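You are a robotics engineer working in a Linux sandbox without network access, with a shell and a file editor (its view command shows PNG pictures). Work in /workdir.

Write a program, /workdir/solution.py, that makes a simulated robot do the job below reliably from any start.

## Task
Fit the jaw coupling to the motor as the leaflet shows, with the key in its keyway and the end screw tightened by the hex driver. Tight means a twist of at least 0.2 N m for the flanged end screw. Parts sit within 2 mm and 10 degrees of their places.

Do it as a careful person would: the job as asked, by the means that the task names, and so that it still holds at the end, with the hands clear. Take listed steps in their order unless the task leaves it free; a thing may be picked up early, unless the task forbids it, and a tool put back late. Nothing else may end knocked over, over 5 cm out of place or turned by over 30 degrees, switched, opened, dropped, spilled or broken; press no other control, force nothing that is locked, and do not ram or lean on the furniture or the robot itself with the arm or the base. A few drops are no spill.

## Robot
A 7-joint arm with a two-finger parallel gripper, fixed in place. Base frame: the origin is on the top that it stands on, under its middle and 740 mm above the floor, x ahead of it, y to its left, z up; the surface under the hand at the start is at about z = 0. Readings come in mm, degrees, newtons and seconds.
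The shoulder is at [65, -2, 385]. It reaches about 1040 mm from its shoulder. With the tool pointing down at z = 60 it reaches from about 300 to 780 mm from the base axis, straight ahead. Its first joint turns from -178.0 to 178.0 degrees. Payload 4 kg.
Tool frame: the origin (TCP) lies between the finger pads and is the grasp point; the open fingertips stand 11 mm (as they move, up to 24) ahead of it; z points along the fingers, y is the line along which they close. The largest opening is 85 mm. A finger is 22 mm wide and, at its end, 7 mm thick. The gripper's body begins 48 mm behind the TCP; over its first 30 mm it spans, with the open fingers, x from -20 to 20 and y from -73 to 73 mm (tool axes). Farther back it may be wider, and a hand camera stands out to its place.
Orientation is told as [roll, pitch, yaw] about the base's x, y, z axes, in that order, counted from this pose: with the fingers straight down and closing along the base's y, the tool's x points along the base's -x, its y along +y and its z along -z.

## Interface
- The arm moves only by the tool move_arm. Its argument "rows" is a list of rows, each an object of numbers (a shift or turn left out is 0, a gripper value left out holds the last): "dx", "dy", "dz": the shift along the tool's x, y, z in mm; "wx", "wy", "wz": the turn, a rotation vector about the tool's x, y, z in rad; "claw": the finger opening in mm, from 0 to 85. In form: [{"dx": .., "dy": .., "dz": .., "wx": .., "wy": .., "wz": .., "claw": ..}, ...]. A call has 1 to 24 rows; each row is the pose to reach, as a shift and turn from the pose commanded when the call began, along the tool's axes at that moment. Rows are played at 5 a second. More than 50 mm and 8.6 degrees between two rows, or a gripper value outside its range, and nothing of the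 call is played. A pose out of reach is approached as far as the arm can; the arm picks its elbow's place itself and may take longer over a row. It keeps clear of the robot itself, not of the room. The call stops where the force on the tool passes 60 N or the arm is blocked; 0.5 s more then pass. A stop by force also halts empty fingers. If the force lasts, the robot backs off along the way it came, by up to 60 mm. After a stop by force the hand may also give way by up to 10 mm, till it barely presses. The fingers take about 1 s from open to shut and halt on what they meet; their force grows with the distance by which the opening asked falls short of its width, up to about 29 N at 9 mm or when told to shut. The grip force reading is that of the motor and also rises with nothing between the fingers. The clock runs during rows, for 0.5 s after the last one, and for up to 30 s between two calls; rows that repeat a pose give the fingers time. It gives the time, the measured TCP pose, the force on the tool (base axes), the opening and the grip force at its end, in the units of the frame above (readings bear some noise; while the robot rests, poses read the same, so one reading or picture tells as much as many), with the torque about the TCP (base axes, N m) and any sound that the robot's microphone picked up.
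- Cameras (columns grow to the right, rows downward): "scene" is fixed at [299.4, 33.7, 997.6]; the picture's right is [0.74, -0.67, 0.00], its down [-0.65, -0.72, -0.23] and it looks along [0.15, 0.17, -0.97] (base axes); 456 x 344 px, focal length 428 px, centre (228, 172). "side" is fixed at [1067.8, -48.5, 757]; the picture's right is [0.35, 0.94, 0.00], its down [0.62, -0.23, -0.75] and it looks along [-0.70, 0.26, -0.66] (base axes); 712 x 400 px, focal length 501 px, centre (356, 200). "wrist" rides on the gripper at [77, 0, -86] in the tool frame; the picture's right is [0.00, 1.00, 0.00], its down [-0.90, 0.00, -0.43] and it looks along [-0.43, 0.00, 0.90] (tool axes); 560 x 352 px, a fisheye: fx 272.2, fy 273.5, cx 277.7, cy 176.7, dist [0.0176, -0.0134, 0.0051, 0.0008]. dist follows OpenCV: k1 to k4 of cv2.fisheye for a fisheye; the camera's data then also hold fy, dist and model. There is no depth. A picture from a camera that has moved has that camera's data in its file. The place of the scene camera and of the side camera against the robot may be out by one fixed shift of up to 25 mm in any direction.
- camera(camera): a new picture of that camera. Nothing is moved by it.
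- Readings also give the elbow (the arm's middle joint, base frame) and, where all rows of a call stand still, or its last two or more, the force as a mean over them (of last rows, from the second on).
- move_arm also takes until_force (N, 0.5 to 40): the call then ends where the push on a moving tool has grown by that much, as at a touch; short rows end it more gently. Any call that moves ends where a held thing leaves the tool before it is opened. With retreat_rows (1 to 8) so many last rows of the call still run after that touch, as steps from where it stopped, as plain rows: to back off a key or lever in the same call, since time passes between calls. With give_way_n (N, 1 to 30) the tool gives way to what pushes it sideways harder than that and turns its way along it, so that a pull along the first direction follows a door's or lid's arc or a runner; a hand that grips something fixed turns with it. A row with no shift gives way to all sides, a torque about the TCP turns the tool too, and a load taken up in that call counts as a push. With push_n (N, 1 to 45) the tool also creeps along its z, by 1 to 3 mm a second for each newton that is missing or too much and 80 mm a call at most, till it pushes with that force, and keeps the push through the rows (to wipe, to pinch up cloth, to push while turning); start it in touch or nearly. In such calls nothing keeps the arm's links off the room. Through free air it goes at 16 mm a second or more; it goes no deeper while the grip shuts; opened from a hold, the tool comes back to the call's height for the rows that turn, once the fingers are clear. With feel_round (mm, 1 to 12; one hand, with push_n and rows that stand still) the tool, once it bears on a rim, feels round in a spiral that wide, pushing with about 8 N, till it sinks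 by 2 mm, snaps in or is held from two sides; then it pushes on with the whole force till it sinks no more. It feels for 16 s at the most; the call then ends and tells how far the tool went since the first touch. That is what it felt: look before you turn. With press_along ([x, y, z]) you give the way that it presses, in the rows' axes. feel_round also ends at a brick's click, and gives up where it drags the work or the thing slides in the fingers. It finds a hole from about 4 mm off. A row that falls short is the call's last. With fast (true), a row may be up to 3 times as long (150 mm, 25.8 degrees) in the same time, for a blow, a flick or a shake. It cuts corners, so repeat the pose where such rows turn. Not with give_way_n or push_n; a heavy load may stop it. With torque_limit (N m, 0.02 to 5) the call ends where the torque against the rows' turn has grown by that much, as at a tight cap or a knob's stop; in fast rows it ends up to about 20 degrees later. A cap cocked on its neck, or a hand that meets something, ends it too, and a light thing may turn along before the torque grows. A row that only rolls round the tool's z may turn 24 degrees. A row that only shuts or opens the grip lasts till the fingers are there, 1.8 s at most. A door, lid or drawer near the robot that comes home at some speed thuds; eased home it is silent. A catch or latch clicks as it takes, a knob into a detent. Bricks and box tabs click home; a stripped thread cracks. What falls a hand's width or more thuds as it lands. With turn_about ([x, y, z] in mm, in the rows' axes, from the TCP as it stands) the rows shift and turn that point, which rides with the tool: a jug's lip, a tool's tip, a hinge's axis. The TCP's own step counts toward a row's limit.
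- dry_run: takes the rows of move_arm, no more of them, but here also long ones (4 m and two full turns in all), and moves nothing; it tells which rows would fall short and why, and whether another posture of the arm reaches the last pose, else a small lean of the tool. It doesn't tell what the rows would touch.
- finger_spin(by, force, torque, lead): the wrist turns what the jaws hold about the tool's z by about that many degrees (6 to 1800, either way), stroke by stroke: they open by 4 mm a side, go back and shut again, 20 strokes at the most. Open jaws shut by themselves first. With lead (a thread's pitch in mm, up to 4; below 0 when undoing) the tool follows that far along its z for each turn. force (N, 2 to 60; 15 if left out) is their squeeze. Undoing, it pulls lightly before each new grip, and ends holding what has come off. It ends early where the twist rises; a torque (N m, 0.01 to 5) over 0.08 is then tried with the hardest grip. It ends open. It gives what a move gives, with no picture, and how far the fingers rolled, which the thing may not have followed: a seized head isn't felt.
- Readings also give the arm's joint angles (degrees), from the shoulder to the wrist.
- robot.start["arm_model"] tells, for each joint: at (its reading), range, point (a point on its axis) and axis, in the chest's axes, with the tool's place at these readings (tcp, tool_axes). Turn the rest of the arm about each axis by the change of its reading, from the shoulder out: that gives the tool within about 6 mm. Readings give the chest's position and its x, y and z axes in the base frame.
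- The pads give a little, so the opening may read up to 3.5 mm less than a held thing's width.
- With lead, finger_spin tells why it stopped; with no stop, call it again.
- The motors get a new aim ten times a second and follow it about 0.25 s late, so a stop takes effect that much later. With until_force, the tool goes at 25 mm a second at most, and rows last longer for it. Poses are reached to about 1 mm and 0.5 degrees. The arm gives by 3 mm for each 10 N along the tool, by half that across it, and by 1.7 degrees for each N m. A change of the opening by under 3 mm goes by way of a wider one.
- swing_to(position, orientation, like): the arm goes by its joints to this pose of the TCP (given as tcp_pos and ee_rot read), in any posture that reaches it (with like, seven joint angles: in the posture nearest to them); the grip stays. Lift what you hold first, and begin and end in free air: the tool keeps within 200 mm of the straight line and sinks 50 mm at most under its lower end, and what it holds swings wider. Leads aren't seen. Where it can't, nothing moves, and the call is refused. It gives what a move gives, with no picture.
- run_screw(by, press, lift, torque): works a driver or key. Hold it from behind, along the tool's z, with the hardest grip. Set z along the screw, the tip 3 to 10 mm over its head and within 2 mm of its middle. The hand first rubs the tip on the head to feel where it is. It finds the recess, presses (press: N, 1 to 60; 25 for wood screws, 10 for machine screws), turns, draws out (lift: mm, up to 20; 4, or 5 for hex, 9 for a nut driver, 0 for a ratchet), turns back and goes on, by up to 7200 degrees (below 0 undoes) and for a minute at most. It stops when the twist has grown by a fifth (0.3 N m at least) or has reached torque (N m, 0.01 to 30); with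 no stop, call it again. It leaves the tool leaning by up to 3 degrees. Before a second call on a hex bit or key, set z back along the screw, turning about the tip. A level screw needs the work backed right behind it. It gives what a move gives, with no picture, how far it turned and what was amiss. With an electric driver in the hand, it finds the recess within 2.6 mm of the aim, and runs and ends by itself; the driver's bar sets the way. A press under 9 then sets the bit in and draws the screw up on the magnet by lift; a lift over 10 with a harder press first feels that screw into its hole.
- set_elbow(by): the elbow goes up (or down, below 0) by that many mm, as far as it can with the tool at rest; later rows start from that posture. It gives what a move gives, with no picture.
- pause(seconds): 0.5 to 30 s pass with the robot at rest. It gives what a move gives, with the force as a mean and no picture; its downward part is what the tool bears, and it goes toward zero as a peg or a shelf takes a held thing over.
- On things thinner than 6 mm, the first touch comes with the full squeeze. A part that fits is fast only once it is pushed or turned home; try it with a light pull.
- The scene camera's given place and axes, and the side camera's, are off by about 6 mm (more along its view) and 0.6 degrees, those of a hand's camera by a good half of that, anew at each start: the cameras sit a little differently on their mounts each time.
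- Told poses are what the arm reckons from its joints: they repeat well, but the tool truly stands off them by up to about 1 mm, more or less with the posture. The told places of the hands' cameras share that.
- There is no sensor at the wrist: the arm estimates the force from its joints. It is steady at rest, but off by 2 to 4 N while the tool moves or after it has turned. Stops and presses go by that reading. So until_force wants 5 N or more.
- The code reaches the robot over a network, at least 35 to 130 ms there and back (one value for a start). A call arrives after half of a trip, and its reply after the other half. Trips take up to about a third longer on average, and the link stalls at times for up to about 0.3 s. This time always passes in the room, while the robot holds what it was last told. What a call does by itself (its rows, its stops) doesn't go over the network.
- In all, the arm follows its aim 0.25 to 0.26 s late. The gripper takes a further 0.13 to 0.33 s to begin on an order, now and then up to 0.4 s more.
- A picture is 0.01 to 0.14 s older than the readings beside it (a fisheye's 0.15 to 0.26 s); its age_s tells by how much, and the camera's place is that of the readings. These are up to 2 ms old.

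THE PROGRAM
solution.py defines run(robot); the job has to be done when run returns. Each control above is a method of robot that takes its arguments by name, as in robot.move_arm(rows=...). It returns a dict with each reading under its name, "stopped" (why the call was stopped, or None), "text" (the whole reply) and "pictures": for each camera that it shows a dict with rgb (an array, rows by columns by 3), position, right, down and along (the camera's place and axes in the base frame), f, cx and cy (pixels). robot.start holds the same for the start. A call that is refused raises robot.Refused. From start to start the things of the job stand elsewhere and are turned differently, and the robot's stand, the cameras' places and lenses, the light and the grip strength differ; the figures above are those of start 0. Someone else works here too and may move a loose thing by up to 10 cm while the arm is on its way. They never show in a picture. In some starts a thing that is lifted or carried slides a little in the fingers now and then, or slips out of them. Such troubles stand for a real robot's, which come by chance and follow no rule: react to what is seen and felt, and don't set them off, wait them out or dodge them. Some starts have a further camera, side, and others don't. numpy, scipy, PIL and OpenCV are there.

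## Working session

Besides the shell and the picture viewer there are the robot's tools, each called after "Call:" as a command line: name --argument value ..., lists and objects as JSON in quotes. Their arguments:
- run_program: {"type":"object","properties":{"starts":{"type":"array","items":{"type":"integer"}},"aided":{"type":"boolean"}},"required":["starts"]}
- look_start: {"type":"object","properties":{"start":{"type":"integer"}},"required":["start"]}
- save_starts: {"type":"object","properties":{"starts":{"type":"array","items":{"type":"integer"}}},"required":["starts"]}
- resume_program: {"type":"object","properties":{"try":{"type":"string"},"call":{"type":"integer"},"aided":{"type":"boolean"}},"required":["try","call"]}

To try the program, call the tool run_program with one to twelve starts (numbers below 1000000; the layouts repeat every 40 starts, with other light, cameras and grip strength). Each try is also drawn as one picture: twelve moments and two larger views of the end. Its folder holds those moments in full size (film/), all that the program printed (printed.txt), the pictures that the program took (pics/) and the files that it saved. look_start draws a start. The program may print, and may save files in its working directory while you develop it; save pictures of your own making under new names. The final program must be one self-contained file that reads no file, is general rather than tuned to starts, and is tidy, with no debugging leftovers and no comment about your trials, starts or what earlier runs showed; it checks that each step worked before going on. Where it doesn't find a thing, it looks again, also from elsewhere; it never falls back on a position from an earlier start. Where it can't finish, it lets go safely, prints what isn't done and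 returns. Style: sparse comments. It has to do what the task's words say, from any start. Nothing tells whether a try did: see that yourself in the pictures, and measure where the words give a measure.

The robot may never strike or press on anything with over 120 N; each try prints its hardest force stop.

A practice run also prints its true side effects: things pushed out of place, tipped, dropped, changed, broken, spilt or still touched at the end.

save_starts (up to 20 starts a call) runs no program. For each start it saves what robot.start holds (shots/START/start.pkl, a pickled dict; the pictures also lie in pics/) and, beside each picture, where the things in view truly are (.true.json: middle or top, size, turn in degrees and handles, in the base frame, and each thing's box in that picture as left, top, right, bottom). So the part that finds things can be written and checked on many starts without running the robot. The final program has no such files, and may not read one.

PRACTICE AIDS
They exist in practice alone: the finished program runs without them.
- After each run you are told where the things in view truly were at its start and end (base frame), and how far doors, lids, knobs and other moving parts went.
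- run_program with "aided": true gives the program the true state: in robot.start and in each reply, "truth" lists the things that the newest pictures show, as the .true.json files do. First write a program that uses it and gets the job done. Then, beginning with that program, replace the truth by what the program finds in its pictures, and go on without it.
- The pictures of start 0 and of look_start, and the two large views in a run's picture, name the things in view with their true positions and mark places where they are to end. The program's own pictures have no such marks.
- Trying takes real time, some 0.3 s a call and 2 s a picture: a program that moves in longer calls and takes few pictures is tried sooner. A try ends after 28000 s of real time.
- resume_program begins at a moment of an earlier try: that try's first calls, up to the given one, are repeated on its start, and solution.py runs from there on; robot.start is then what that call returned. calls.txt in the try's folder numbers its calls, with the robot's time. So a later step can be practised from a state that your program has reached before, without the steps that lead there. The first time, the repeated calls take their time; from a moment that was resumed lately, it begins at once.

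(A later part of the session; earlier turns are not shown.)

```bash
cd /workdir/dev; cat src/6_bench.py src/8_job.py
```

```text
# ---------------------------------------------------------------- the bench: what is where, and moving among it

def over_bench(pose, width):
    lowest = [apply(hand_frame(pose), piece)[:, 2].min() for piece in hand_shape(round(width)).pieces]
    return min(lowest) > 0.4 and min(lowest[6:]) > 8


class Bench:
    def __init__(self, robot):
        self.arm = Arm(robot)
        self.where = {PLINTH: np.eye(4)}
        self.held, self.hold, self.held_width = None, None, 0.0
        self.bare, self.last_seen = [], {}
        self.before = [], {}  # views of the motor after the last step, and what was where then
        self.astray = None    # a part that does not rest on the bench alone

    def others(self, *left_out):
        return [(shape, T) for shape, T in self.where.items() if shape not in left_out]

    def in_front(self, view, shape):
        """What may hide that shape in the view."""
        return self.others(shape) + ([(self.held.shape, view.hand @ self.hold)] if self.held else [])

    def gap(self, pose, width, *left_out):
        """How far the hand keeps from the things on the bench; negative if it would meet the bench itself."""
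        return clearance(hand_shape(round(width)), hand_frame(pose), self.others(*left_out)) if over_bench(pose, width) else -1.0

    def load_gap(self, pose):
        return clearance(self.held.shape, hand_frame(pose) @ self.hold, self.others()) if self.held else 30

    def route(self, goal, width):
        def gap(pose):
            return min(self.load_gap(pose), self.gap(pose, width))

        start = self.arm.pose
        tight = min(gap(start), gap(goal), 14) - 4
        for height in sorted({max(start[2], goal[2], h) for h in range(0, 500, 55)}):
            a, b = (in_reach(np.r_[p[:2], height, p[3:]]) for p in (start, goal))
            up, over, down = ([in_reach(p) for p in leg] for leg in (line(start, a), arc(a, b), line(b, goal)))
            short = len(over) == 1
            if all(gap(p) > (tight if short else 16) for p in [a] + over) and all(gap(p) > tight for p in up + down):
                return up + over + down
        return None

    def travel(self, goal, width=None):
        """width is the opening that an empty hand takes on the way."""
        goal = in_reach(goal)
        for _ in range(3):
            path = self.route(goal, max(width or 0, self.arm.width))
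            if path is None:
                break
            arrived = self.arm.play(path, claw=width)
            self.check_hold(wait=not arrived)
            if self.arm.wrist_flipped():
                self.arm.unwind(to_polar(goal)[1])
            elif arrived:
                return
        raise Trouble('the way is blocked')

    def move(self, pose, tolerance=1.5):
        arm = self.arm
        for _ in range(4):
            if norm(arm.pose[:3] - pose[:3]) < tolerance and turned(arm.T, hand_frame(pose)) < tolerance:
                return
            self.check_hold(wait=not arm.play([pose]))
        if norm(arm.pose[:3] - pose[:3]) > 3:
            raise Trouble('the arm does not get to its goal')

    def rise(self, by):
        self.move(in_reach(raised(self.arm.pose, by)))

    def feel(self, pose, force, step):
        """Goes gently toward the pose; True if it touched something on the way."""
        touched = not self.arm.play(line(self.arm.pose, pose, step), until_force=force)
        self.check_hold()
        return touched

    def check_hold(self, wait=False):
        if self.held and wait:
            self.arm.rest()
        if self.held and self.arm.width < self.held_width - 3:
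            part, self.held = self.held, None
            self.lose(part, self.arm.T @ self.hold)
            raise Slip(f'the {part.name} slipped out of the fingers')

    def view_of(self, point, distance, yaw=0.0, tilt=-13.0):
        """A picture of the point from about that distance; None if the arm cannot get there."""
        width = self.arm.width if self.held else 85
        polar = to_polar(vantage(point, distance, heading(point - SHOULDER) + 180 + yaw, tilt))
        pose = in_reach(from_polar(np.clip(polar, [230, -95, 0, -150, -40], [800, 92, 500, 150, 40])))
        while min(self.gap(pose, width), self.load_gap(pose)) < 20:
            pose = in_reach(raised(pose, 30))
        path = self.route(pose, width)
        if path is None or not self.arm.can_follow(path):
            return None
        self.travel(pose, None if self.held else width)
        return self.arm.look()

    def sweep(self, centre, wide=1.0):
        bearing = heading(centre - SHOULDER)
        stops = [(out, side * 160) for side in (-1, 1) for out in (-220, -70, 80, 230)[::-side]]
        views = [self.view_of(centre * [1, 1, 0] + wide * (out * radial(bearing) + side * radial(bearing + 90)), 410) for out, side in stops]
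        return [v for v in views if v]

    def find_motor(self):
        """Looks where the fixed camera aims first, then all along the bench."""
        scene = self.arm.robot.start['pictures']['scene']
        eye, along = np.array(scene['position']), np.array(scene['along'])
        aim = heading(eye - along * eye[2] / along[2] - SHOULDER)
        self.arm.unwind(aim)
        for bearing in (aim, 0, 40, 80, -40, -80):
            self.travel(from_polar([480, bearing, 400, 0, -13]), 85)
            first = self.arm.look()
            for _, xy in motor_spots([first], SHOULDER + 500 * radial(bearing)):
                view = self.view_of(np.r_[xy, 125], 270)
                value, T = scan(MOTOR, [view], upright(*xy), 21, 1.5, np.arange(0, 90, 3)) if view else (0, None)
                if value > 0.45:
                    return slid(T, *fit(MOTOR, [view], lambda x, v: slid(T, *x), [3, 3, 3])), [view, first]
        raise Trouble('the motor is not to be seen')

    def survey(self):
        motor, first = self.find_motor()
        centre = motor[:3, 3]
        views = [self.view_of(centre + 125 * Z, 190, yaw, tilt) for yaw, tilt in ((-45, -10), (-135, 10), (45, 10), (135, -10))]
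        views = [v for v in views if v] + first + self.sweep(centre)
        self.arm.mount, self.where[MOTOR] = calibrate(views, motor)
        for shape, find in ((LEAFLET, find_leaflet), (STAND, find_stand)):
            self.note(shape, find(views, centre, self.others(shape)))
            if shape not in self.where:
                views += self.sweep(centre, 1.7)
                self.note(shape, find(views, centre, self.others()))
        self.bare = bare_spots(views, centre)
        for part in (HEX_DRIVER, *PARTS):
            self.note(part.shape, locate(part, views, centre, 440, self.others()))
        self.before = self.round_motor(), dict(self.where)

    def note(self, shape, T):
        if T is None:
            self.where.pop(shape, None)
        else:
            self.where[shape] = T

    def stand_moved(self, views):
        """Notes the stand anew, and says so, if the views clearly have it somewhere else."""
        others = self.in_front(views[-1], STAND)
        if STAND in self.where and agreement(STAND, views, self.where[STAND][None], others)[0] > 0.45:
            return False
        T = find_stand(views, views[-1].eye, others)
        if T is None or agreement(STAND, views, T[None], others)[0] < 0.55:
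            return False
        self.where[STAND] = T
        return True

    def examine(self, part, spot, half):
        """Looks for the part round that spot from three sides, which also tells how it rests."""
        views = [v for yaw in (-80, 0, 80) if (v := self.view_of(spot * [1, 1, 0], 250, yaw, 12))]
        if views and part is HEX_DRIVER:
            self.stand_moved(views)
        self.note(part.shape, locate(part, views, spot, half, self.others()) if views else None)
        return part.shape in self.where

    def round_motor(self):
        return [self.view_of(apply(self.where[MOTOR], 135 * Z), 190, yaw, 12) for yaw in (-130, -45, 45, 130)]

    def examine_motor(self, part):
        """Looks whether the part has fallen on the motor or against it, by what has changed there since the last step."""
        pairs = [pair for pair in zip(self.round_motor(), self.before[0]) if all(pair)]
        former = apply(self.before[1].get(part.shape, np.eye(4)), part.shape.middle)
        if len(pairs) > 1 and (T := rummage(part, *zip(*pairs), self.where[MOTOR], former, self.others())) is not None:
            self.where[part.shape], self.astray = T, part
        return part.shape in self.where

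    def search(self, part):
        """Looks round where the part last was, then over the bench, on the motor, and farther out."""
        def on_bench(wide, half):
            centre = self.where[MOTOR][:3, 3]
            T = locate(part, self.sweep(centre, wide), centre, half, self.others())
            return T is not None and self.examine(part, apply(T, part.shape.middle), 70)

        near = part in self.last_seen and self.examine(part, self.last_seen[part], 160)
        if not (near or on_bench(1.0, 440) or self.examine_motor(part) or on_bench(1.7, 620)):
            raise Trouble(f'the {part.name} is not to be seen')

    def lose(self, part, T):
        """Forgets the part's pose, but not that it was last at T."""
        self.last_seen[part], self.astray = apply(T, part.shape.middle), None
        self.note(part.shape, None)


# ---------------------------------------------------------------- fitting the parts

NUDGES = [(0, 0), (0, 0), (0.7, 0), (-0.7, 0), (0, 0.7), (0, -0.7), (1.4, 0), (-1.4, 0), (0.8, 1.2), (-0.8, -1.2)]


class Fitter(Hands):
    def motor_in(self, view):
        """The motor's pose as this view has it, which takes up the arm's own error in this posture."""
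        T = self.where[MOTOR]
        return slid(T, *fit(MOTOR, [view], lambda x, v: slid(T, *x), [1.5, 1.5, 0.4, 1], others=self.in_front(view, MOTOR)))

    def best_seat(self, part, hold):
        """The merit and the turn of the best way to seat a part that is held so."""
        best = (None, None)
        spins = np.arange(0, 360, part.period) if part.period else np.arange(0, 360, 30) - hand_pose(inv(hold))[3]
        for spin in spins if tilt_of(hold) > 160 else ():
            pose = pose_for(self.where[MOTOR] @ upright(0, part.seat[0], part.release, spin), hold)
            if reachable(pose) and reachable(raised(pose, 60)):
                merit = 2 * min(self.gap(pose, part.grip[2] + part.ease, part.shape), 1.5) - awkward(pose)
                if best[0] is None or merit > best[0]:
                    best = merit, spin
        return best

    def insert(self, part):
        spin, motor = self.best_seat(part, self.hold)[1], self.where[MOTOR]
        if spin is None:
            self.lay_down()
            raise Trouble(f'the {part.name} sits askew in the fingers')

        def at(z, aside=(0, 0)):
            pose = pose_for(motor @ upright(0, part.seat[0], z, spin), self.hold)
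            return pose + np.r_[rotated(aside, pose[3]), 0, 0, 0]

        self.travel(at(part.entry + 30))
        motor = self.motor_in(self.inspect_hold())
        for aside in NUDGES:
            self.move(at(part.entry + 4), 0.4)
            motor = self.motor_in(self.inspect_hold())
            self.move(at(part.entry + 2, aside), 0.2)
            for _ in range(2):
                self.feel(at(part.release - 3 * (part.release == part.seat[1]), aside), 7, step=1.2)
                foot = (self.arm.T @ self.hold)[2, 3] - motor[2, 3]
                if foot < part.release + 2:
                    self.let_go(part.ease)
                    self.rise(45)
                    return
                if foot > part.entry - 2:
                    break
            self.rise(part.entry + 4 - min(foot, part.entry))
        self.lay_down()
        raise Trouble(f'the {part.name} does not go into its place')

    def offset_of(self, part, views):
        """How far above its seat the views have the part, how far it is turned, and how well that fits."""
        motors, others = {v: self.motor_in(v) for v in views}, self.others(part.shape)

        def place(x, v):
            return motors[v] @ upright(0, part.seat[0], part.seat[1] + x[0], x[1])

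        def value(x):
            return np.mean([agreement(part.shape, [v], place(x, v)[None], others)[0] for v in views])

        turns = (0, -6, 6, -12, 12) if part is MOTOR_HUB else (0,)
        rough = np.array(max(product(np.arange(-2, 20.0), turns), key=value))
        x = rough + fit(part.shape, views, lambda x, v: place(rough + x, v), [1, 3 if part is MOTOR_HUB else 0.01], (2, 1.5, 1.2), others)
        return x[0], x[1], value(x)

    def keyway_filled(self, view):
        """Empty, the keyway is dark; the end of the key, level with the shaft's, is as bright as that."""
        motor = self.motor_in(view)
        spots = at_height(square(1.2) + [0, SHAFT_KEY.seat[0]], SHAFT_TOP), at_height(polygon(6.3, 4, 45) * [1, 0.8], SHAFT_TOP)
        key, shaft = (np.median(View.sample(view.planes, view.project(apply(motor, points)))[:, 0]) for points in spots)
        return 0.72 < key / shaft < 1.4

    def is_home(self, part):
        """Looks from all sides whether the part sits in its place, and notes it there if so."""
        around = self.round_motor()
        views = [v for v in around if v]
        above, askew, match = self.offset_of(part, views)
        there = np.mean([self.keyway_filled(v) for v in views]) > 0.6 if part is SHAFT_KEY else match > 0.42
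        if not there or above > part.play or abs(askew) > 2.5:
            return False
        self.where[part.shape], self.astray = self.where[MOTOR] @ upright(0, *part.seat), None
        self.before = around, dict(self.where)
        return True

    def mount(self, part):
        if not self.held:
            if part.shape not in self.where:
                self.search(part)
            if part is self.astray and self.is_home(part):
                return
            self.fetch(part, lambda hold: self.best_seat(part, hold)[0])
        self.rise(40)
        self.inspect_hold()
        self.insert(part)
        if not self.is_home(part):
            self.lose(part, self.where[part.shape])
            raise Trouble(f'the {part.name} is not in its place')
```

```bash
cd /workdir/dev; cat src/9_screw.py src/2_things.py
```

```text
# ---------------------------------------------------------------- the hex driver

HEAD, SOCKET, HEAD_HOME, PIVOT = 22.5, 3.7, 152.5, 21
MOTOR_TOP, STAND_TOP, TUBE_TOP = 116.1, 12.0, 34.0


class Job(Fitter):
    entered = None  # where, and at which yaw, the tip last went into the socket

    def tip(self):
        return (self.arm.T @ self.hold)[:3, 3]

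    def head(self):
        return apply(self.where[SCREW], HEAD * Z)

    def driver_at(self, tip, yaw, hold=None):
        """The hand pose at that yaw that holds the driver upright with its tip there."""
        hold = self.hold if hold is None else hold
        return pose_for(upright(*tip, yaw - hand_pose(inv(hold))[3]), hold)

    def driver_tilt(self, hold=None):
        return self.driver_at((0, 0, 0), 0, hold)[4]

    def pivot(self):
        """The point of the driver that lies between the fingertips, about which it turns in them."""
        return pinch_of(self.hold, PIVOT)

    def slide(self):
        """How far the handle has slid out of the fingers."""
        return self.pivot()[2] - HEX_DRIVER.grip[0]

    def twist(self, angle, push=6):
        tip, yaw = self.tip(), self.arm.pose[3]
        turns = np.linspace(0, angle, int(abs(angle) / 7) + 2)[1:]
        self.arm.play([self.driver_at(tip, yaw + a) for a in turns], push_n=push, press_along=(-self.arm.T[2, :3]).tolist())
        self.check_hold()

    def fit_lean(self, view, T):
        """Sets the hold from the picture, for a driver whose tip is known to be where T has it."""
        axes = upright(*T[:3, 3], self.arm.pose[3])
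        poses = np.array([axes @ turn(Y, a) @ inv(axes) @ T for a in sorted(np.arange(-14, 14.1, 0.25), key=abs)])
        off_pads = np.array([abs(apply(hold, pinch_of(hold, PIVOT))[0]) for hold in inv(view.hand) @ poses])
        T = poses[(agreement(DRIVER, [view], poses, self.others()) - 0.02 * (off_pads - 6).clip(0)).argmax()]
        lean = fit(DRIVER, [view], lambda x, v: T @ turn([*x, 0], 1), [0.7, 0.7], (5, 3, 2, 1.5), self.others())
        self.hold = self.taken = inv(view.hand) @ T @ turn([*lean, 0], 1)

    def sight_tip(self):
        """Finds the end of the shank in a new picture, its height being known unless it has slid far; gives the picture."""
        view = self.arm.look()
        self.check_hold()
        T = view.hand @ self.hold
        axes = upright(*apply(T, self.pivot()), self.arm.pose[3])

        def leaning(T, leans):
            poses = np.array([axes @ turn([*lean, 0], 1) @ inv(axes) @ T for lean in leans])
            ends = agreement(DRIVER_TIP, [view], poses) - agreement(DRIVER_TIP, [view], poses @ shift(z=-12))
            return poses, ends - 0.015 * norm(leans * [3, 1], axis=1)

        def likelihood(slide):
            poses, ends = leaning(T @ shift(z=-slide), leans[leans[:, 0] == 0])
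            return (ends + 3 * agreement(DRIVER, [view], poses)).max() - 0.006 * slide

        leans = np.array(sorted(product(np.arange(-1.5, 1.6, 0.25), np.arange(-10, 10.1, 0.25)), key=norm))
        slide = max(range(35), key=likelihood)
        poses, ends = leaning(T @ shift(z=-slide * (slide > 14)), leans)
        T = poses[ends.argmax()]
        self.fit_lean(view, slid(T, *fit(DRIVER_TIP, [view], lambda x, v: slid(T, *x), [1, 1])))
        return view

    def touch(self, point, yaw, above):
        """Feels down from above the point; gives the height at which the tip meets something."""
        self.move(self.driver_at(point + above * Z, yaw), 0.5)
        heights = []
        for step in (2, 0.6, 0.6, 0.6):
            if not self.feel(self.driver_at(point - 15 * Z, yaw), 6, step):
                raise Trouble('the tip of the driver finds nothing to touch')
            heights.append(self.tip()[2])
            self.rise(2.5)
            if len(heights) > 1 and abs(heights[-1] - heights[-2]) < 1:
                break
        return heights[-1]

    def gauge(self, point, yaw, clear):
        """Sets the tip down on a level spot of known height, then sights it that far above; gives the picture."""
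        self.travel(self.driver_at(point + (clear + 35) * Z, yaw))
        self.sight_tip()
        self.hold = self.hold @ shift(z=point[2] - self.touch(point, yaw, 45))
        self.move(self.driver_at(point + clear * Z, yaw))
        return self.sight_tip()

    def draw_out(self):
        """Lifts the tip out of the socket, easing it to and fro if it binds."""
        goal = self.tip()[2] + SOCKET + 5
        for angle in (7, -14, 14, -7, 0):
            bound = self.feel(raised(self.arm.pose, goal - self.tip()[2]), 8, step=3)
            if self.tip()[2] > goal - 3:
                return
            if bound:
                self.twist(angle, 1)
        raise Trouble('the driver sticks in the socket')

    def enter(self, head, yaw):
        """Sets the tip down over the socket and turns till it drops in; False if it does not."""
        def inside():
            return self.tip()[2] < head[2] - SOCKET + 1.3

        self.move(self.driver_at(head + 2.5 * Z, yaw), 0.25)
        self.feel(self.driver_at(head - 6.5 * Z, yaw), 6, step=0.9)
        if not inside():
            any(self.twist(-22, 5) or inside() for _ in range(3))
            self.twist(10, 4)
        if inside():
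            self.entered = (head + self.tip()) / 2, yaw
            return True
        self.draw_out()
        return False

    def engage(self, yaw):
        """Finds the tip and the socket anew, by sight and by touch, and sets the one into the other."""
        axis, side = self.where[MOTOR][:3, 3], radial(yaw + 90)
        head = self.motor_in(self.gauge(axis + 38 * side + MOTOR_TOP * Z, yaw, 52))[:3, 3]
        self.move(self.driver_at(head + 168 * Z, yaw))
        head[2] = self.touch(np.r_[head[:2], self.head()[2]] + 3.7 * side, yaw, 7)
        self.where[SCREW][2, 3] = head[2] - HEAD
        if not any(self.enter(head + np.r_[rotated(aside, yaw), 0], yaw) for aside in NUDGES[1:]):
            raise Trouble('the driver does not find the socket')

    def regrip(self, tilt):
        """Slides the fingers down the lightly held handle and leans the hand about it, while the socket keeps the tip in place."""
        driver, slide = self.arm.T @ self.hold, self.slide()
        self.arm.claw(self.held_width - 4)
        if slide > 8:
            self.arm.play(line(self.arm.pose, self.arm.pose - np.r_[(slide + 4) * driver[:3, 2], 0, 0], 3))
            self.arm.play([raised(self.arm.pose, 0.3 * max(self.arm.force[2] - 3, 0))])
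            self.hold = inv(self.arm.T) @ driver
        start, in_hand = self.arm.pose, np.array([0, 0, PIVOT])
        fixed = apply(self.arm.T, in_hand)
        tilts = np.linspace(start[4], tilt, int(abs(tilt - start[4]) / 3) + 2)[1:]
        self.arm.play([np.r_[fixed - apply(hand_frame([0, 0, 0, start[3], t]), in_hand), start[3], t] for t in tilts])
        self.arm.claw(0)
        self.fit_lean(self.arm.look(), driver)
        self.move(self.driver_at(self.tip(), self.arm.pose[3]), 0.7)

    def good_yaw(self, tilt):
        """The yaw over the screw with the most room to turn either way, for a hand that leans by that much."""
        hold = inv(hand_frame([0, 0, HEX_DRIVER.grip[0], 0, tilt]) @ shift(z=-PIVOT))
        yaws = heading(self.head() - SHOULDER) + 180 + np.arange(-160, 161, 10)
        poses = [self.driver_at(self.head(), yaw, hold) for yaw in yaws]
        ok = np.array([reachable(raised(p, -40)) and reachable(raised(p, 40)) and self.gap(p, 32) > 20 for p in poses])
        return yaws[(np.convolve(ok, np.hanning(17), 'same') * ok).argmax()] + 20

    def stroke(self):
        """Turns the screw as far as the wrist goes. True once it is so tight that the facets of the handle push the pads apart."""
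        rises = 0
        while rises < 2 and to_polar(self.arm.pose)[3] > -105:
            width = self.arm.width
            self.twist(-10 if rises else -40)
            rises += self.arm.width > width + 0.25
        self.twist(14, 3)
        self.where[SCREW][2, 3] = self.tip()[2] + SOCKET - HEAD
        return rises == 2

    def turn_back(self):
        """Draws the driver out and sets it in again, a whole number of flats further back."""
        head = self.tip() + SOCKET * Z
        self.draw_out()
        start, back = self.arm.pose[3], 60 * ((148 - to_polar(self.arm.pose)[3]) // 60)
        if abs(wrap(start + back - self.entered[1])) < 70:
            head[:2] = self.entered[0][:2]
        self.arm.play([self.driver_at(head + 5 * Z, start + a) for a in np.linspace(0, back, int(back / 7.5) + 2)[1:]])
        self.check_hold()
        if not self.enter(head, start + back):
            self.engage(start + back)

    def take_driver(self):
        if self.held and not (-20 < self.driver_tilt() < 55 and self.pivot()[2] > 70):
            self.lay_down()
        if not self.held:
            self.fetch(HEX_DRIVER, lambda hold: 0.0 if -11 < self.driver_tilt(hold) < 46 else None, (0, -10, 10, 16, 22, 28, 34, 40, -46, -52))
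            self.rise(50)

    def tighten(self):
        self.take_driver()
        self.engage(self.good_yaw(self.driver_tilt()))
        for _ in range(20):
            if abs(self.driver_tilt()) > 4 or self.slide() > 8:
                self.regrip(0)
            if self.stroke():
                self.draw_out()
                if self.head()[2] > HEAD_HOME + 1.5:
                    raise Trouble('the end screw stops short of its seat')
                return
            self.turn_back()
        raise Trouble('the end screw does not get tight')

    def yaw_at_stand(self, tilt):
        """The best yaw for setting the driver into its stand with a hand that leans by that much, or None."""
        pinch = apply(self.where[STAND], (HEX_DRIVER.grip[0] + 4) * Z)
        poses = sorted((np.r_[apply(hand_frame([*pinch, yaw, tilt]), -PIVOT * Z), yaw, tilt] for yaw in range(0, 360, 5)), key=awkward)
        return next((p[3] for p in poses if reachable(p) and reachable(raised(p, 50)) and self.gap(p, 40) > 10), None)

    def put_back(self):
        self.take_driver()
        if STAND not in self.where:
            raise Trouble('the stand is not to be seen')
        if self.yaw_at_stand(self.driver_tilt()) is None:
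            tilts = [t for t in range(0, 45, 4) if all(self.yaw_at_stand(t + d) is not None for d in (-3, 0, 3))]
            if not tilts:
                raise Trouble('the stand is out of reach')
            self.engage(self.good_yaw(tilts[0]))
            self.regrip(tilts[0])
            self.draw_out()
        yaw, stand = self.yaw_at_stand(self.driver_tilt()), self.where[STAND]
        if yaw is None:
            raise Trouble('the driver sits askew in the fingers')
        beside = stand[:3, 3] + STAND_TOP * Z + radial(yaw + 90) * (-17 if radial(yaw + 90) @ stand[:3, 0] > 0 else 17)
        self.travel(self.driver_at(beside + 65 * Z, yaw))
        if self.stand_moved([self.arm.look()]):
            raise Trouble('the stand has been moved')
        view = self.gauge(beside, yaw, 30)
        stand = slid(stand, *fit(STAND, [view], lambda x, v: slid(stand, *x), [1.5, 1.5, 0.5], others=self.in_front(view, STAND)))
        if not any(self.sink(apply(stand, TUBE_TOP * Z) + np.r_[1.3 * rotated(aside, yaw), 0], yaw) for aside in NUDGES[1:]):
            raise Trouble('the driver does not go back into its stand')
        self.let_go(12)
        self.where[DRIVER] = stand @ shift(z=4)
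        self.rise(65)
        if not self.follow(HEX_DRIVER, [self.arm.look()]):
            self.lose(HEX_DRIVER, stand)
            raise Trouble('the driver has not stayed in its stand')

    def sink(self, mouth, yaw):
        """Lowers the tip into the stand's tube; False if it does not go down to the bottom."""
        self.move(self.driver_at(np.r_[mouth[:2], max(self.tip()[2], TUBE_TOP + 3)], yaw), 0.5)
        self.move(self.driver_at(mouth + 3 * Z, yaw), 0.3)
        for _ in range(3):
            self.feel(self.driver_at(mouth - 33 * Z, yaw), 7, step=2)
            if self.tip()[2] < 9:
                return True
            if self.tip()[2] > TUBE_TOP - 4:
                break
        self.rise(TUBE_TOP + 5 - self.tip()[2])
        return False

    def insist(self, step):
        """Does the step, again if it goes wrong; gives the trouble that remains, or None."""
        troubles = []
        while len(troubles) < 14 and sum(not isinstance(trouble, Slip) for trouble in troubles) < 6:
            try:
                if troubles and not self.held:
                    self.rise(30)
                return step()
            except Exception as trouble:
                troubles.append(trouble)
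                print(f'Trouble: {trouble}.')
        return troubles[-1]

    def stand_clear(self):
        """Puts down what the hand holds and takes the hand up out of the way."""
        if self.held is HEX_DRIVER:
            self.insist(self.put_back)
        if self.held:
            self.lay_down()
        self.rise(max(330 - self.arm.pose[2], 0))


def run(robot):
    job = Job(robot)
    steps = [('find the motor and the parts', job.survey),
             ('fit the motor hub', partial(job.mount, MOTOR_HUB)),
             ('put the key in its keyway', partial(job.mount, SHAFT_KEY)),
             ('put in the end screw', partial(job.mount, END_SCREW)),
             ('tighten the end screw', job.tighten),
             ('put the driver back in its stand', job.put_back),
             ('fit the spider', partial(job.mount, COUPLING_SPIDER)),
             ('fit the pump hub', partial(job.mount, PUMP_HUB))]
    left = []
    for i, (name, step) in enumerate(steps):
        if job.insist(step) is None:
            continue
        left.append(name)
        if step != job.put_back or job.held and job.insist(job.lay_down):
            left += [name for name, _ in steps[i + 1:]]
            break
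    job.insist(job.stand_clear)
    print(f'Not done: {"; ".join(left)}.' if left else 'The coupling is fitted and the end screw is tight.')

# ---------------------------------------------------------------- the things, each upright on z = 0

SHAFT_TOP = 143.5


def motor_shape():
    """The keyway faces -y, away from the terminal box."""
    s = Shape(4)
    s.prism(square(65.4), 0, 6, 't')
    s.disc(50, 6, 96)
    s.prism(box(-25, 25, 44, 72), 36, 79)
    s.prism(square(48.2), 95, 112, 't')
    s.prism(square(44.25), 112, 116.1, 't')
    s.disc(30.2, 116, 116.9, 't')
    s.disc(9.5, 117, SHAFT_TOP)
    s.circle(9.5, SHAFT_TOP, -60, 240)
    s.circle(3.2, SHAFT_TOP)
    return s


def add_jaws(s, first, root, end):
    """Three jaws that reach from the height root to the height end."""
    for k in range(3):
        middle = first + 120 * k
        corners = np.vstack([27.5 * radial(middle + np.array([-14, 14])), 17 * radial(middle + np.array([14, -14]))])
        s.prism(corners[:, :2], min(root, end), max(root, end), 's')
        s.edge(*(corners[[1, 2, 3, 0]] + end * Z))
        s.circle(27.3, end, middle - 13, middle + 13)
        s.circle(27.4, root, middle + 14, middle + 106)


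def hub_shape():
    s = Shape(2)
    s.disc(27.5, 0, 25, 'bs')
    s.circle(9.8, 25, -65, 245)
    s.edge(*at_height([(3.6, -9.2), (3.6, -12.7), (-3.6, -12.7), (-3.6, -9.2)], 25))
    add_jaws(s, 90, 25, 39)
    return s


def pump_hub_shape():
    s = Shape(2)
    s.disc(27.5, 14, 39, 'ts')
    s.circle(8.5, 39)
    add_jaws(s, 30, 14, 0)
    return s


def spider_shape():
    s = Shape(2)
    s.disc(15.2, 0, 15)
    s.circle(12.7, 15)
    arm = [(14.8, -3.8), (20.5, -5.0), (26.2, -4.8), (26.2, 4.8), (20.5, 5.0), (14.8, 3.8)]
    for k in range(6):
        s.prism(rotated(arm, 60 * k), 0, 15)
        for z in (0, 15):
            s.edge(*at_height(rotated(arm, 60 * k), z))
    return s


def key_shape():
    s = Shape(1.2)
    s.prism(square(3), 0, 24, 'tbs')
    return s


def screw_shape():
    s = Shape(1.5)
    s.disc(3, 0, 15, 'bs')
    s.disc(12, 15, 16.5, 't')
    s.disc(5, 16.5, 22.5, 'ts')
    s.circle(2.7, 22.5)
    return s


def driver_shape():
    s = Shape(2)
    s.disc(2.7, 0, 68, 'bs')
    s.disc(11.95, 74, 129, 'tbs')
    s.taper(11.95, 74, 7.8, 68)
    s.taper(11.95, 129, 9.2, 134.3)
    return s


def stand_shape():
    s = Shape(3)
    s.prism(box(-135, 25, -22.5, 22.5), 0, 12, 't')
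    s.disc(8.5, 12, 34, 'ts')
    return s


def leaflet_shape():
    """A card that leans back toward +y."""
    s = Shape(12)
    s.solid(*([(x, -100, 0), (x, 97, 0), (x, 45, 270)] for x in (-215, 215)))
    s.edge((-210, 48, 265), (-210, -96, 5), (210, -96, 5), (210, 48, 265))
    s.skin = 8
    return s


def plinth_shape():
    """The robot's own base plate and camera pole."""
    s = Shape(12)
    s.prism(box(-95, 118, -180, 220), 66, 100)
    s.prism(polygon(32, 8) + [-55, 190], 100, 700)
    s.prism(polygon(55, 8) + [60, 0], 100, 400)
    return s


MOTOR, LEAFLET, PLINTH, STAND = motor_shape(), leaflet_shape(), plinth_shape(), stand_shape()
HUB, KEY, SCREW, SPIDER, PUMP, DRIVER = hub_shape(), key_shape(), screw_shape(), spider_shape(), pump_hub_shape(), driver_shape()
DRIVER_TIP = Shape(0.5)
DRIVER_TIP.disc(2.6, 0, 10, 'bs')
ELBOW_ROOM = Shape(12)
ELBOW_ROOM.solid(at_height(polygon(55, 12), 0), at_height(polygon(115, 12), 100))
```

```bash
cd /workdir/dev; cat src/1_shape.py src/3_view.py
```

```text
# ---------------------------------------------------------------- shapes

def box(x0, x1, y0, y1):
    return np.array([(x1, y1), (x0, y1), (x0, y0), (x1, y0)], float)


def square(half):
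    return box(-half, half, -half, half)


def polygon(radius, corners, start=0.0):
    return radius * radial(start + np.arange(corners) * 360 / corners)[:, :2]


def rotated(outline, angle):
    return np.asarray(outline, float) @ turn(Z, angle)[:2, :2].T


def at_height(outline, z):
    return np.c_[outline, np.full(len(outline), z)]


class Shape:
    """Convex pieces for hiding and for clearance, and the edges that show in a picture."""

    def __init__(self, spacing):
        self.spacing, self.skin = spacing, 0.3
        self.hulls, self.pieces, self.rounds = [], [], []
        self.points, self.edges = np.zeros((0, 3)), np.zeros((0, 6))

    def _along(self, a, b):
        a, b = np.array(a, float), np.array(b, float)
        n = int(norm(b - a) / self.spacing) + 1
        return np.c_[a + (b - a) * (np.arange(n)[:, None] + 1) / (n + 1), np.tile((b - a) / norm(b - a), (n, 1))]

    def edge(self, *corners):
        self.edges = np.vstack([self.edges] + [self._along(a, b) for a, b in zip(corners, corners[1:])])

    def rim(self, outline, z):
        self.edge(*at_height(np.vstack([outline, outline[:1]]), z))

    def circle(self, radius, z, start=0, end=360):
        n = int(np.radians(end - start) * max(radius / self.spacing, 1.6)) + 1
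        angles = start + (end - start) * (np.arange(n) + 0.5) / n
        self.edges = np.vstack([self.edges, np.c_[radius * radial(angles) + z * Z, radial(angles + 90)]])

    def solid(self, bottom, top):
        corners = np.vstack([bottom, top])
        self.hulls.append(np.unique(ConvexHull(corners).equations.round(4), axis=0))
        pairs = [*zip(bottom, top), *zip(corners, np.vstack([np.roll(bottom, 1, 0), np.roll(top, 1, 0)]))]
        self.pieces.append(np.vstack([corners] + [self._along(a, b)[:, :3] for a, b in pairs]))
        self.points = np.vstack(self.pieces)

    def prism(self, outline, low, high, show=''):
        """show names the edges that count in a picture: t(op), b(ottom), s(ides)."""
        self.solid(at_height(outline, low), at_height(outline, high))
        for z in [high] * ('t' in show) + [low] * ('b' in show):
            self.rim(outline, z)
        for x, y in outline if 's' in show else ():
            self.edge((x, y, low), (x, y, high))

    def disc(self, radius, low, high, show=''):
        self.prism(polygon(radius, 16), low, high)
        for z in [high] * ('t' in show) + [low] * ('b' in show):
            self.circle(radius, z)
        if 's' in show:
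            self.rounds.append((radius, low, high))

    def taper(self, radius, z, end_radius, end):
        self.solid(at_height(polygon(radius, 16), z), at_height(polygon(end_radius, 16), end))
        self.circle(end_radius, end)

    @property
    def middle(self):
        return Z * self.points[:, 2].max() / 2

    def distance(self, points):
        return np.min([(points @ h[:, :3].T + h[:, 3]).max(1) for h in self.hulls], axis=0)

    def hides(self, points, eye):
        hidden = np.zeros(len(points), bool)
        for h in self.hulls:
            here = points @ h[:, :3].T + h[:, 3] + self.skin
            slope = h[:, :3] @ eye + h[:, 3] + self.skin - here + 1e-9
            crossing = -here / slope
            hidden |= np.where(slope < 0, crossing, 0).max(1).clip(0) < np.where(slope > 0, crossing, 1).min(1).clip(None, 1)
        return hidden

    def seen_from(self, eye):
        edges = [self.edges]
        for radius, low, high in self.rounds:
            if norm(eye[:2]) > radius + 1:
                half = np.degrees(np.arccos(radius / norm(eye[:2])))
                for foot in radius * radial(heading(eye) + np.array([-half, half])):
                    edges.append(self._along(foot + low * Z, foot + high * Z))
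        edges = np.vstack(edges)
        return edges[~self.hides(edges[:, :3], eye)]


def clearance(shape, T, others):
    """The least distance, up to 30, between the shape at T and the others."""
    points, gap = apply(T, shape.points), 30.0
    for other, place in others:
        local = apply(inv(place), points)
        local = local[((local > other.points.min(0) - 45) & (local < other.points.max(0) + 45)).all(1)]
        if len(local):
            gap = min(gap, other.distance(local).min(), shape.distance(apply(inv(T) @ place, other.points)).min())
    return gap


@lru_cache(maxsize=None)
def hand_shape(width):
    s = Shape(9)
    pad, tip = width / 2, fingertip(width)
    for side in (1, -1):
        def slab(half, *outline):
            s.solid(*([(x, side * y, z) for y, z in outline] for x in (-half, half)))

        slab(11, (pad, tip), (pad + 7, tip), (pad + 7, tip - 38), (pad, tip - 38))
        slab(11, (pad + 7, tip - 6), (pad + 13, tip - 9), (pad + 14, tip - 38), (pad + 7, tip - 38))
        slab(20, (pad + 1, tip - 38), (pad + 27, tip - 36), (max(pad + 31, 60), tip - 55), (73 - (85 - width) * 0.1, -62),
             (73 - (85 - width) * 0.1, -100), (6, -100), (6, -72))
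    s.disc(45, -140, -75)
    s.disc(48, -350, -135)
    s.prism(box(40, 108, -17, 17), -125, -76)
    s.prism(box(35, 80, -47, 47), -190, -140)
    return s


# ---------------------------------------------------------------- pictures

class View:
    """One picture of the wrist camera, with the hand's pose and opening at that moment."""

    def __init__(self, picture, hand, width, mount):
        self.hand, self.width = hand, width
        axes = np.array([picture['right'], picture['down'], picture['along']], float).T
        u, _, vt = np.linalg.svd(axes)
        self.told = shift(*picture['position'])
        self.told[:3, :3] = u @ vt
        self.remount(mount)
        self.focal = np.array([picture['f'], picture.get('fy', picture['f'])])
        self.centre = np.array([picture['cx'], picture['cy']])
        self.dist = picture.get('dist') if picture.get('model') == 'fisheye' else None
        rgb = np.asarray(picture['rgb'], np.float32)
        rgb = cv2.GaussianBlur(rgb, (0, 0), 0.7)
        self.planes = rgb @ np.float32([[0.33, 0.33, 0.33], [0, 1, -1], [0.8, -0.8, 0]]).T
        self.light = cv2.GaussianBlur(self.planes[..., 0], (0, 0), 2) + 40
        gx, gy = (cv2.Sobel(self.planes, -1, *d, scale=1 / 8) / self.light[..., None] for d in ((1, 0), (0, 1)))
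        self.tensor = np.dstack([(gx * gx).sum(2), (gx * gy).sum(2), (gy * gy).sum(2)])
        self.colours = self._colours(np.log(rgb + 12))
        around = cv2.medianBlur(rgb.round().astype(np.uint8), 17) + np.float32(12)
        self.colours['speck'] = (norm(np.log((rgb + 12) / around), axis=2) / 0.3).clip(0, 1)
        self.clear = self._clear()

    def remount(self, mount):
        self.camera = self.told @ nudge(mount)
        self.eye = self.camera[:3, 3]

    def project(self, points):
        q = (np.asarray(points, float) - self.eye) @ self.camera[:3, :3]
        r = np.hypot(q[..., 0], q[..., 1]) + 1e-9
        t = np.arctan2(r, q[..., 2])
        if self.dist is None:
            d = np.tan(np.minimum(t, 1.5))
        else:
            d = t * np.polyval([*self.dist[::-1], 1], np.minimum(t, 1.3) ** 2)
        return q[..., :2] * (d / r)[..., None] * self.focal + self.centre

    @staticmethod
    def _colours(log):
        """How much each pixel looks like each colour, judged against the wood of the bench."""
        red, green, blue = np.moveaxis(log, 2, 0)
        warm, yellow = red - green, green - blue
        lit = (green > 4.3) & (warm > 0.05)
        count, bins = np.histogram(yellow[lit], 50, (0.2, 0.7))
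        count = np.convolve(count, [1, 2, 3, 2, 1], 'same')
        level = bins[np.flatnonzero(count >= 0.4 * count.max())[-1]] - 0.02
        wood = lit & (abs(yellow - level) < 0.05)
        if wood.sum() < 500:
            wood, level = lit, 0.36
        yellow = yellow - level
        warm, light = warm - np.median(warm[wood]), green - np.median(green[wood])

        def ramp(v, low, high):
            return np.clip((v - low) / (high - low), 0, 1).astype(np.float32)

        hot = ramp(warm, 0.18, 0.32)
        cold = ramp(-yellow, 0.42, 0.56)
        pale = ramp(-yellow, 0.07, 0.17)
        dark = ramp(-light, 0.55, 0.85) * (1 - hot) * (1 - cold)
        return {'red': hot * ramp(warm * 0.3 - yellow, 0.0, 0.15), 'orange': hot * ramp(yellow, 0.0, 0.15), 'blue': cold,
                'dark': dark, 'grey': pale * (1 - hot) * (1 - cold),
                'wood': (1 - pale) * (1 - hot) * ramp(light, -1.1, -0.8)}

    def _clear(self):
        clear = np.zeros_like(self.light)
        cv2.circle(clear, tuple(map(int, self.centre)), int(self.focal[0]), 1, -1)
        clear[:3] = clear[-16:] = clear[:, :3] = clear[:, -3:] = 0
        return self.without(clear, [apply(self.hand, p) for p in hand_shape(round(self.width)).pieces[:6]])

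    def without(self, mask, pieces):
        mask = mask.copy()
        for points in pieces:
            points = points[(points - self.eye) @ self.camera[:3, 2] > 0]
            if len(points):
                cv2.fillPoly(mask, [cv2.convexHull(self.project(points).round().astype(np.int32))], 0)
        return cv2.erode(mask, np.ones((5, 5)))

    def shows(self, uv):
        """Whether these pixels lie in the picture and beside the gripper."""
        return self.sample(self.clear, uv) > 0.99

    @staticmethod
    def sample(image, uv):
        flat = uv.reshape(-1, 2).astype(np.float32)
        grid = np.resize(flat, (len(flat) // 1000 + 1, 1000, 2))
        out = cv2.remap(image, grid, None, cv2.INTER_LINEAR, borderMode=cv2.BORDER_REPLICATE)
        return out.reshape(-1, *image.shape[2:])[:len(flat)].reshape(*uv.shape[:-1], *image.shape[2:])

    def trace(self, edges, T):
        """Pixels and unit normals of edges, for one pose T or a stack of them."""
        R, t = np.swapaxes(T[..., :3, :3], -1, -2), T[..., None, :3, 3]
        uv = self.project(edges[:, :3] @ R + t)
        along = self.project((edges[:, :3] + 0.2 * edges[:, 3:]) @ R + t) - uv
        return uv, along[..., ::-1] * [-1, 1] / (norm(along, axis=-1, keepdims=True) + 1e-9)

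    def edges_of(self, shape, T, others=()):
        edges = shape.seen_from(apply(inv(T), self.eye))
        points = apply(T, edges[:, :3])
        ok = self.shows(self.project(points))
        for other, place in others:
            ok &= ~other.hides(apply(inv(place), points), apply(inv(place), self.eye))
        return edges[ok]

    def support(self, edges, T):
        """From 0 to 1 for each edge point: how clearly the picture has an edge there, running that way."""
        uv, n = self.trace(edges, T)
        return self.clarity(self.sample(self.tensor, uv), n)

    @staticmethod
    def clarity(tensor, n):
        xx, xy, yy = np.moveaxis(tensor, -1, 0)
        across = xx * n[..., 0] ** 2 + 2 * xy * n[..., 0] * n[..., 1] + yy * n[..., 1] ** 2
        clean = (2 * across - xx - yy).clip(0) ** 2 / (xx + yy + 1e-9)
        return clean / (clean + 0.022 ** 2)

    def match(self, edges, T, reach):
        """The picture's edge nearest to each edge point: its pixel, normal and weight."""
        uv, n = self.trace(edges, T)
        steps = np.arange(-reach - 1, reach + 1.1, 0.25)
        lines = uv[:, None] + steps[:, None] * n[:, None]
        profile = sum(self.sample(self.planes, lines + k * n[:, None, ::-1] * [1, -1]) for k in (-1, 0, 1)) / 3
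        slope = norm(profile[:, 4:] - profile[:, :-4], axis=2) / self.sample(self.light, uv)[:, None]
        middle, steps = slope[:, 2:-2], steps[4:-4]
        peak = (middle >= slope[:, 1:-3]) & (middle >= slope[:, 3:-1])
        value = peak * np.sqrt(middle) * np.exp(-0.5 * (steps / reach) ** 2)
        best, rows = value.argmax(1), np.arange(len(uv))
        left, top, right = (slope[rows, best + k] for k in (0, 2, 4))
        offset = steps[best] + (0.25 * (right - left) / (2 * top - left - right + 1e-6)).clip(-0.25, 0.25)
        return uv + offset[:, None] * n, n, (value[rows, best] > 0) * ((top - 0.012) / 0.04).clip(0, 1)

    def novelty(self, before, points):
        """From 0 to 1 for each pixel: how much it has changed since a view of those points from nearly the same place."""
        warp = np.linalg.lstsq(np.c_[before.project(points), np.ones(len(points))], self.project(points), rcond=None)[0]
        old, near = cv2.warpAffine(before.planes, warp.T, self.light.shape[::-1]), np.ones((3, 3))
        gain = median_filter((self.planes[::8, ::8, 0] + 1) / (old[::8, ::8, 0] + 1), 15)
        old *= cv2.resize(gain, old.shape[1::-1])[..., None]
        beyond = np.maximum(self.planes - cv2.dilate(old, near), cv2.erode(old, near) - self.planes).clip(0)
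        changed = ((norm(beyond, axis=2) / self.light - 0.03) / 0.06).clip(0, 1)
        return cv2.dilate(changed, np.ones((5, 5))) * self.clear


def fit(shape, views, place, spread, reaches=(3, 2, 1.5, 1.2), others=()):
    """The parameters x, near zero by about spread, for which the shape at place(x, view) lies on the views' edges."""
    spread = np.array(spread, float)
    x = np.zeros(len(spread))
    for reach in reaches:
        seen = [(v, e, v.match(e, place(x, v), reach)) for v in views if len(e := v.edges_of(shape, place(x, v), others))]
        if not seen:
            break

        def misses(x):
            return np.concatenate([((v.project(apply(place(x, v), e[:, :3])) - m[0]) * m[1]).sum(1) for v, e, m in seen])

        r = misses(x)
        trust = np.concatenate([m[2] * 40 / max(m[2].sum(), 40) for _, _, m in seen])
        J = np.stack([misses(x + d) - r for d in np.eye(len(x)) * 0.01], 1) / 0.01
        for _ in range(4):
            w = trust / (1 + (r / (0.4 * reach)) ** 2) ** 2
            step = np.linalg.solve(J.T @ (J * w[:, None]) + np.diag(spread ** -2), -J.T @ (w * r) - x / spread ** 2)
            x, r = x + step, r + J @ step
    return x


def agreement(shape, views, poses, others=()):
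    """The mean support of the shape's edges, for each of a stack of poses that are all near the first."""
    total, count = np.zeros(len(poses)), 0
    for v in views:
        edges = v.edges_of(shape, poses[0], others)
        if len(edges):
            total, count = total + v.support(edges, poses).sum(1), count + len(edges)
    return total / max(count, 8)


def scan(shape, views, T, span, step, yaws=(0,), others=()):
    """The best of the poses on a level grid round T and at those turns about the vertical, with its agreement."""
    ticks = np.r_[0, np.arange(step, span + 1e-6, step), -np.arange(step, span + 1e-6, step)]
    best = (-1, T)
    for yaw in yaws:
        poses = np.tile(turn(Z, yaw) @ T, (len(ticks) ** 2, 1, 1))
        poses[:, :3, 3] = T[:3, 3] + [(x, y, 0) for x, y in product(ticks, ticks)]
        score = agreement(shape, views, poses, others)
        if score.max() > best[0]:
            best = score.max(), poses[score.argmax()]
    return best


def slid(T, x, y, yaw=0.0, z=0.0):
    """T moved along the bench and turned about its own upright."""
    return upright(*(T[:3, 3] + [x, y, z]), yaw) @ shift(*-T[:3, 3]) @ T
```

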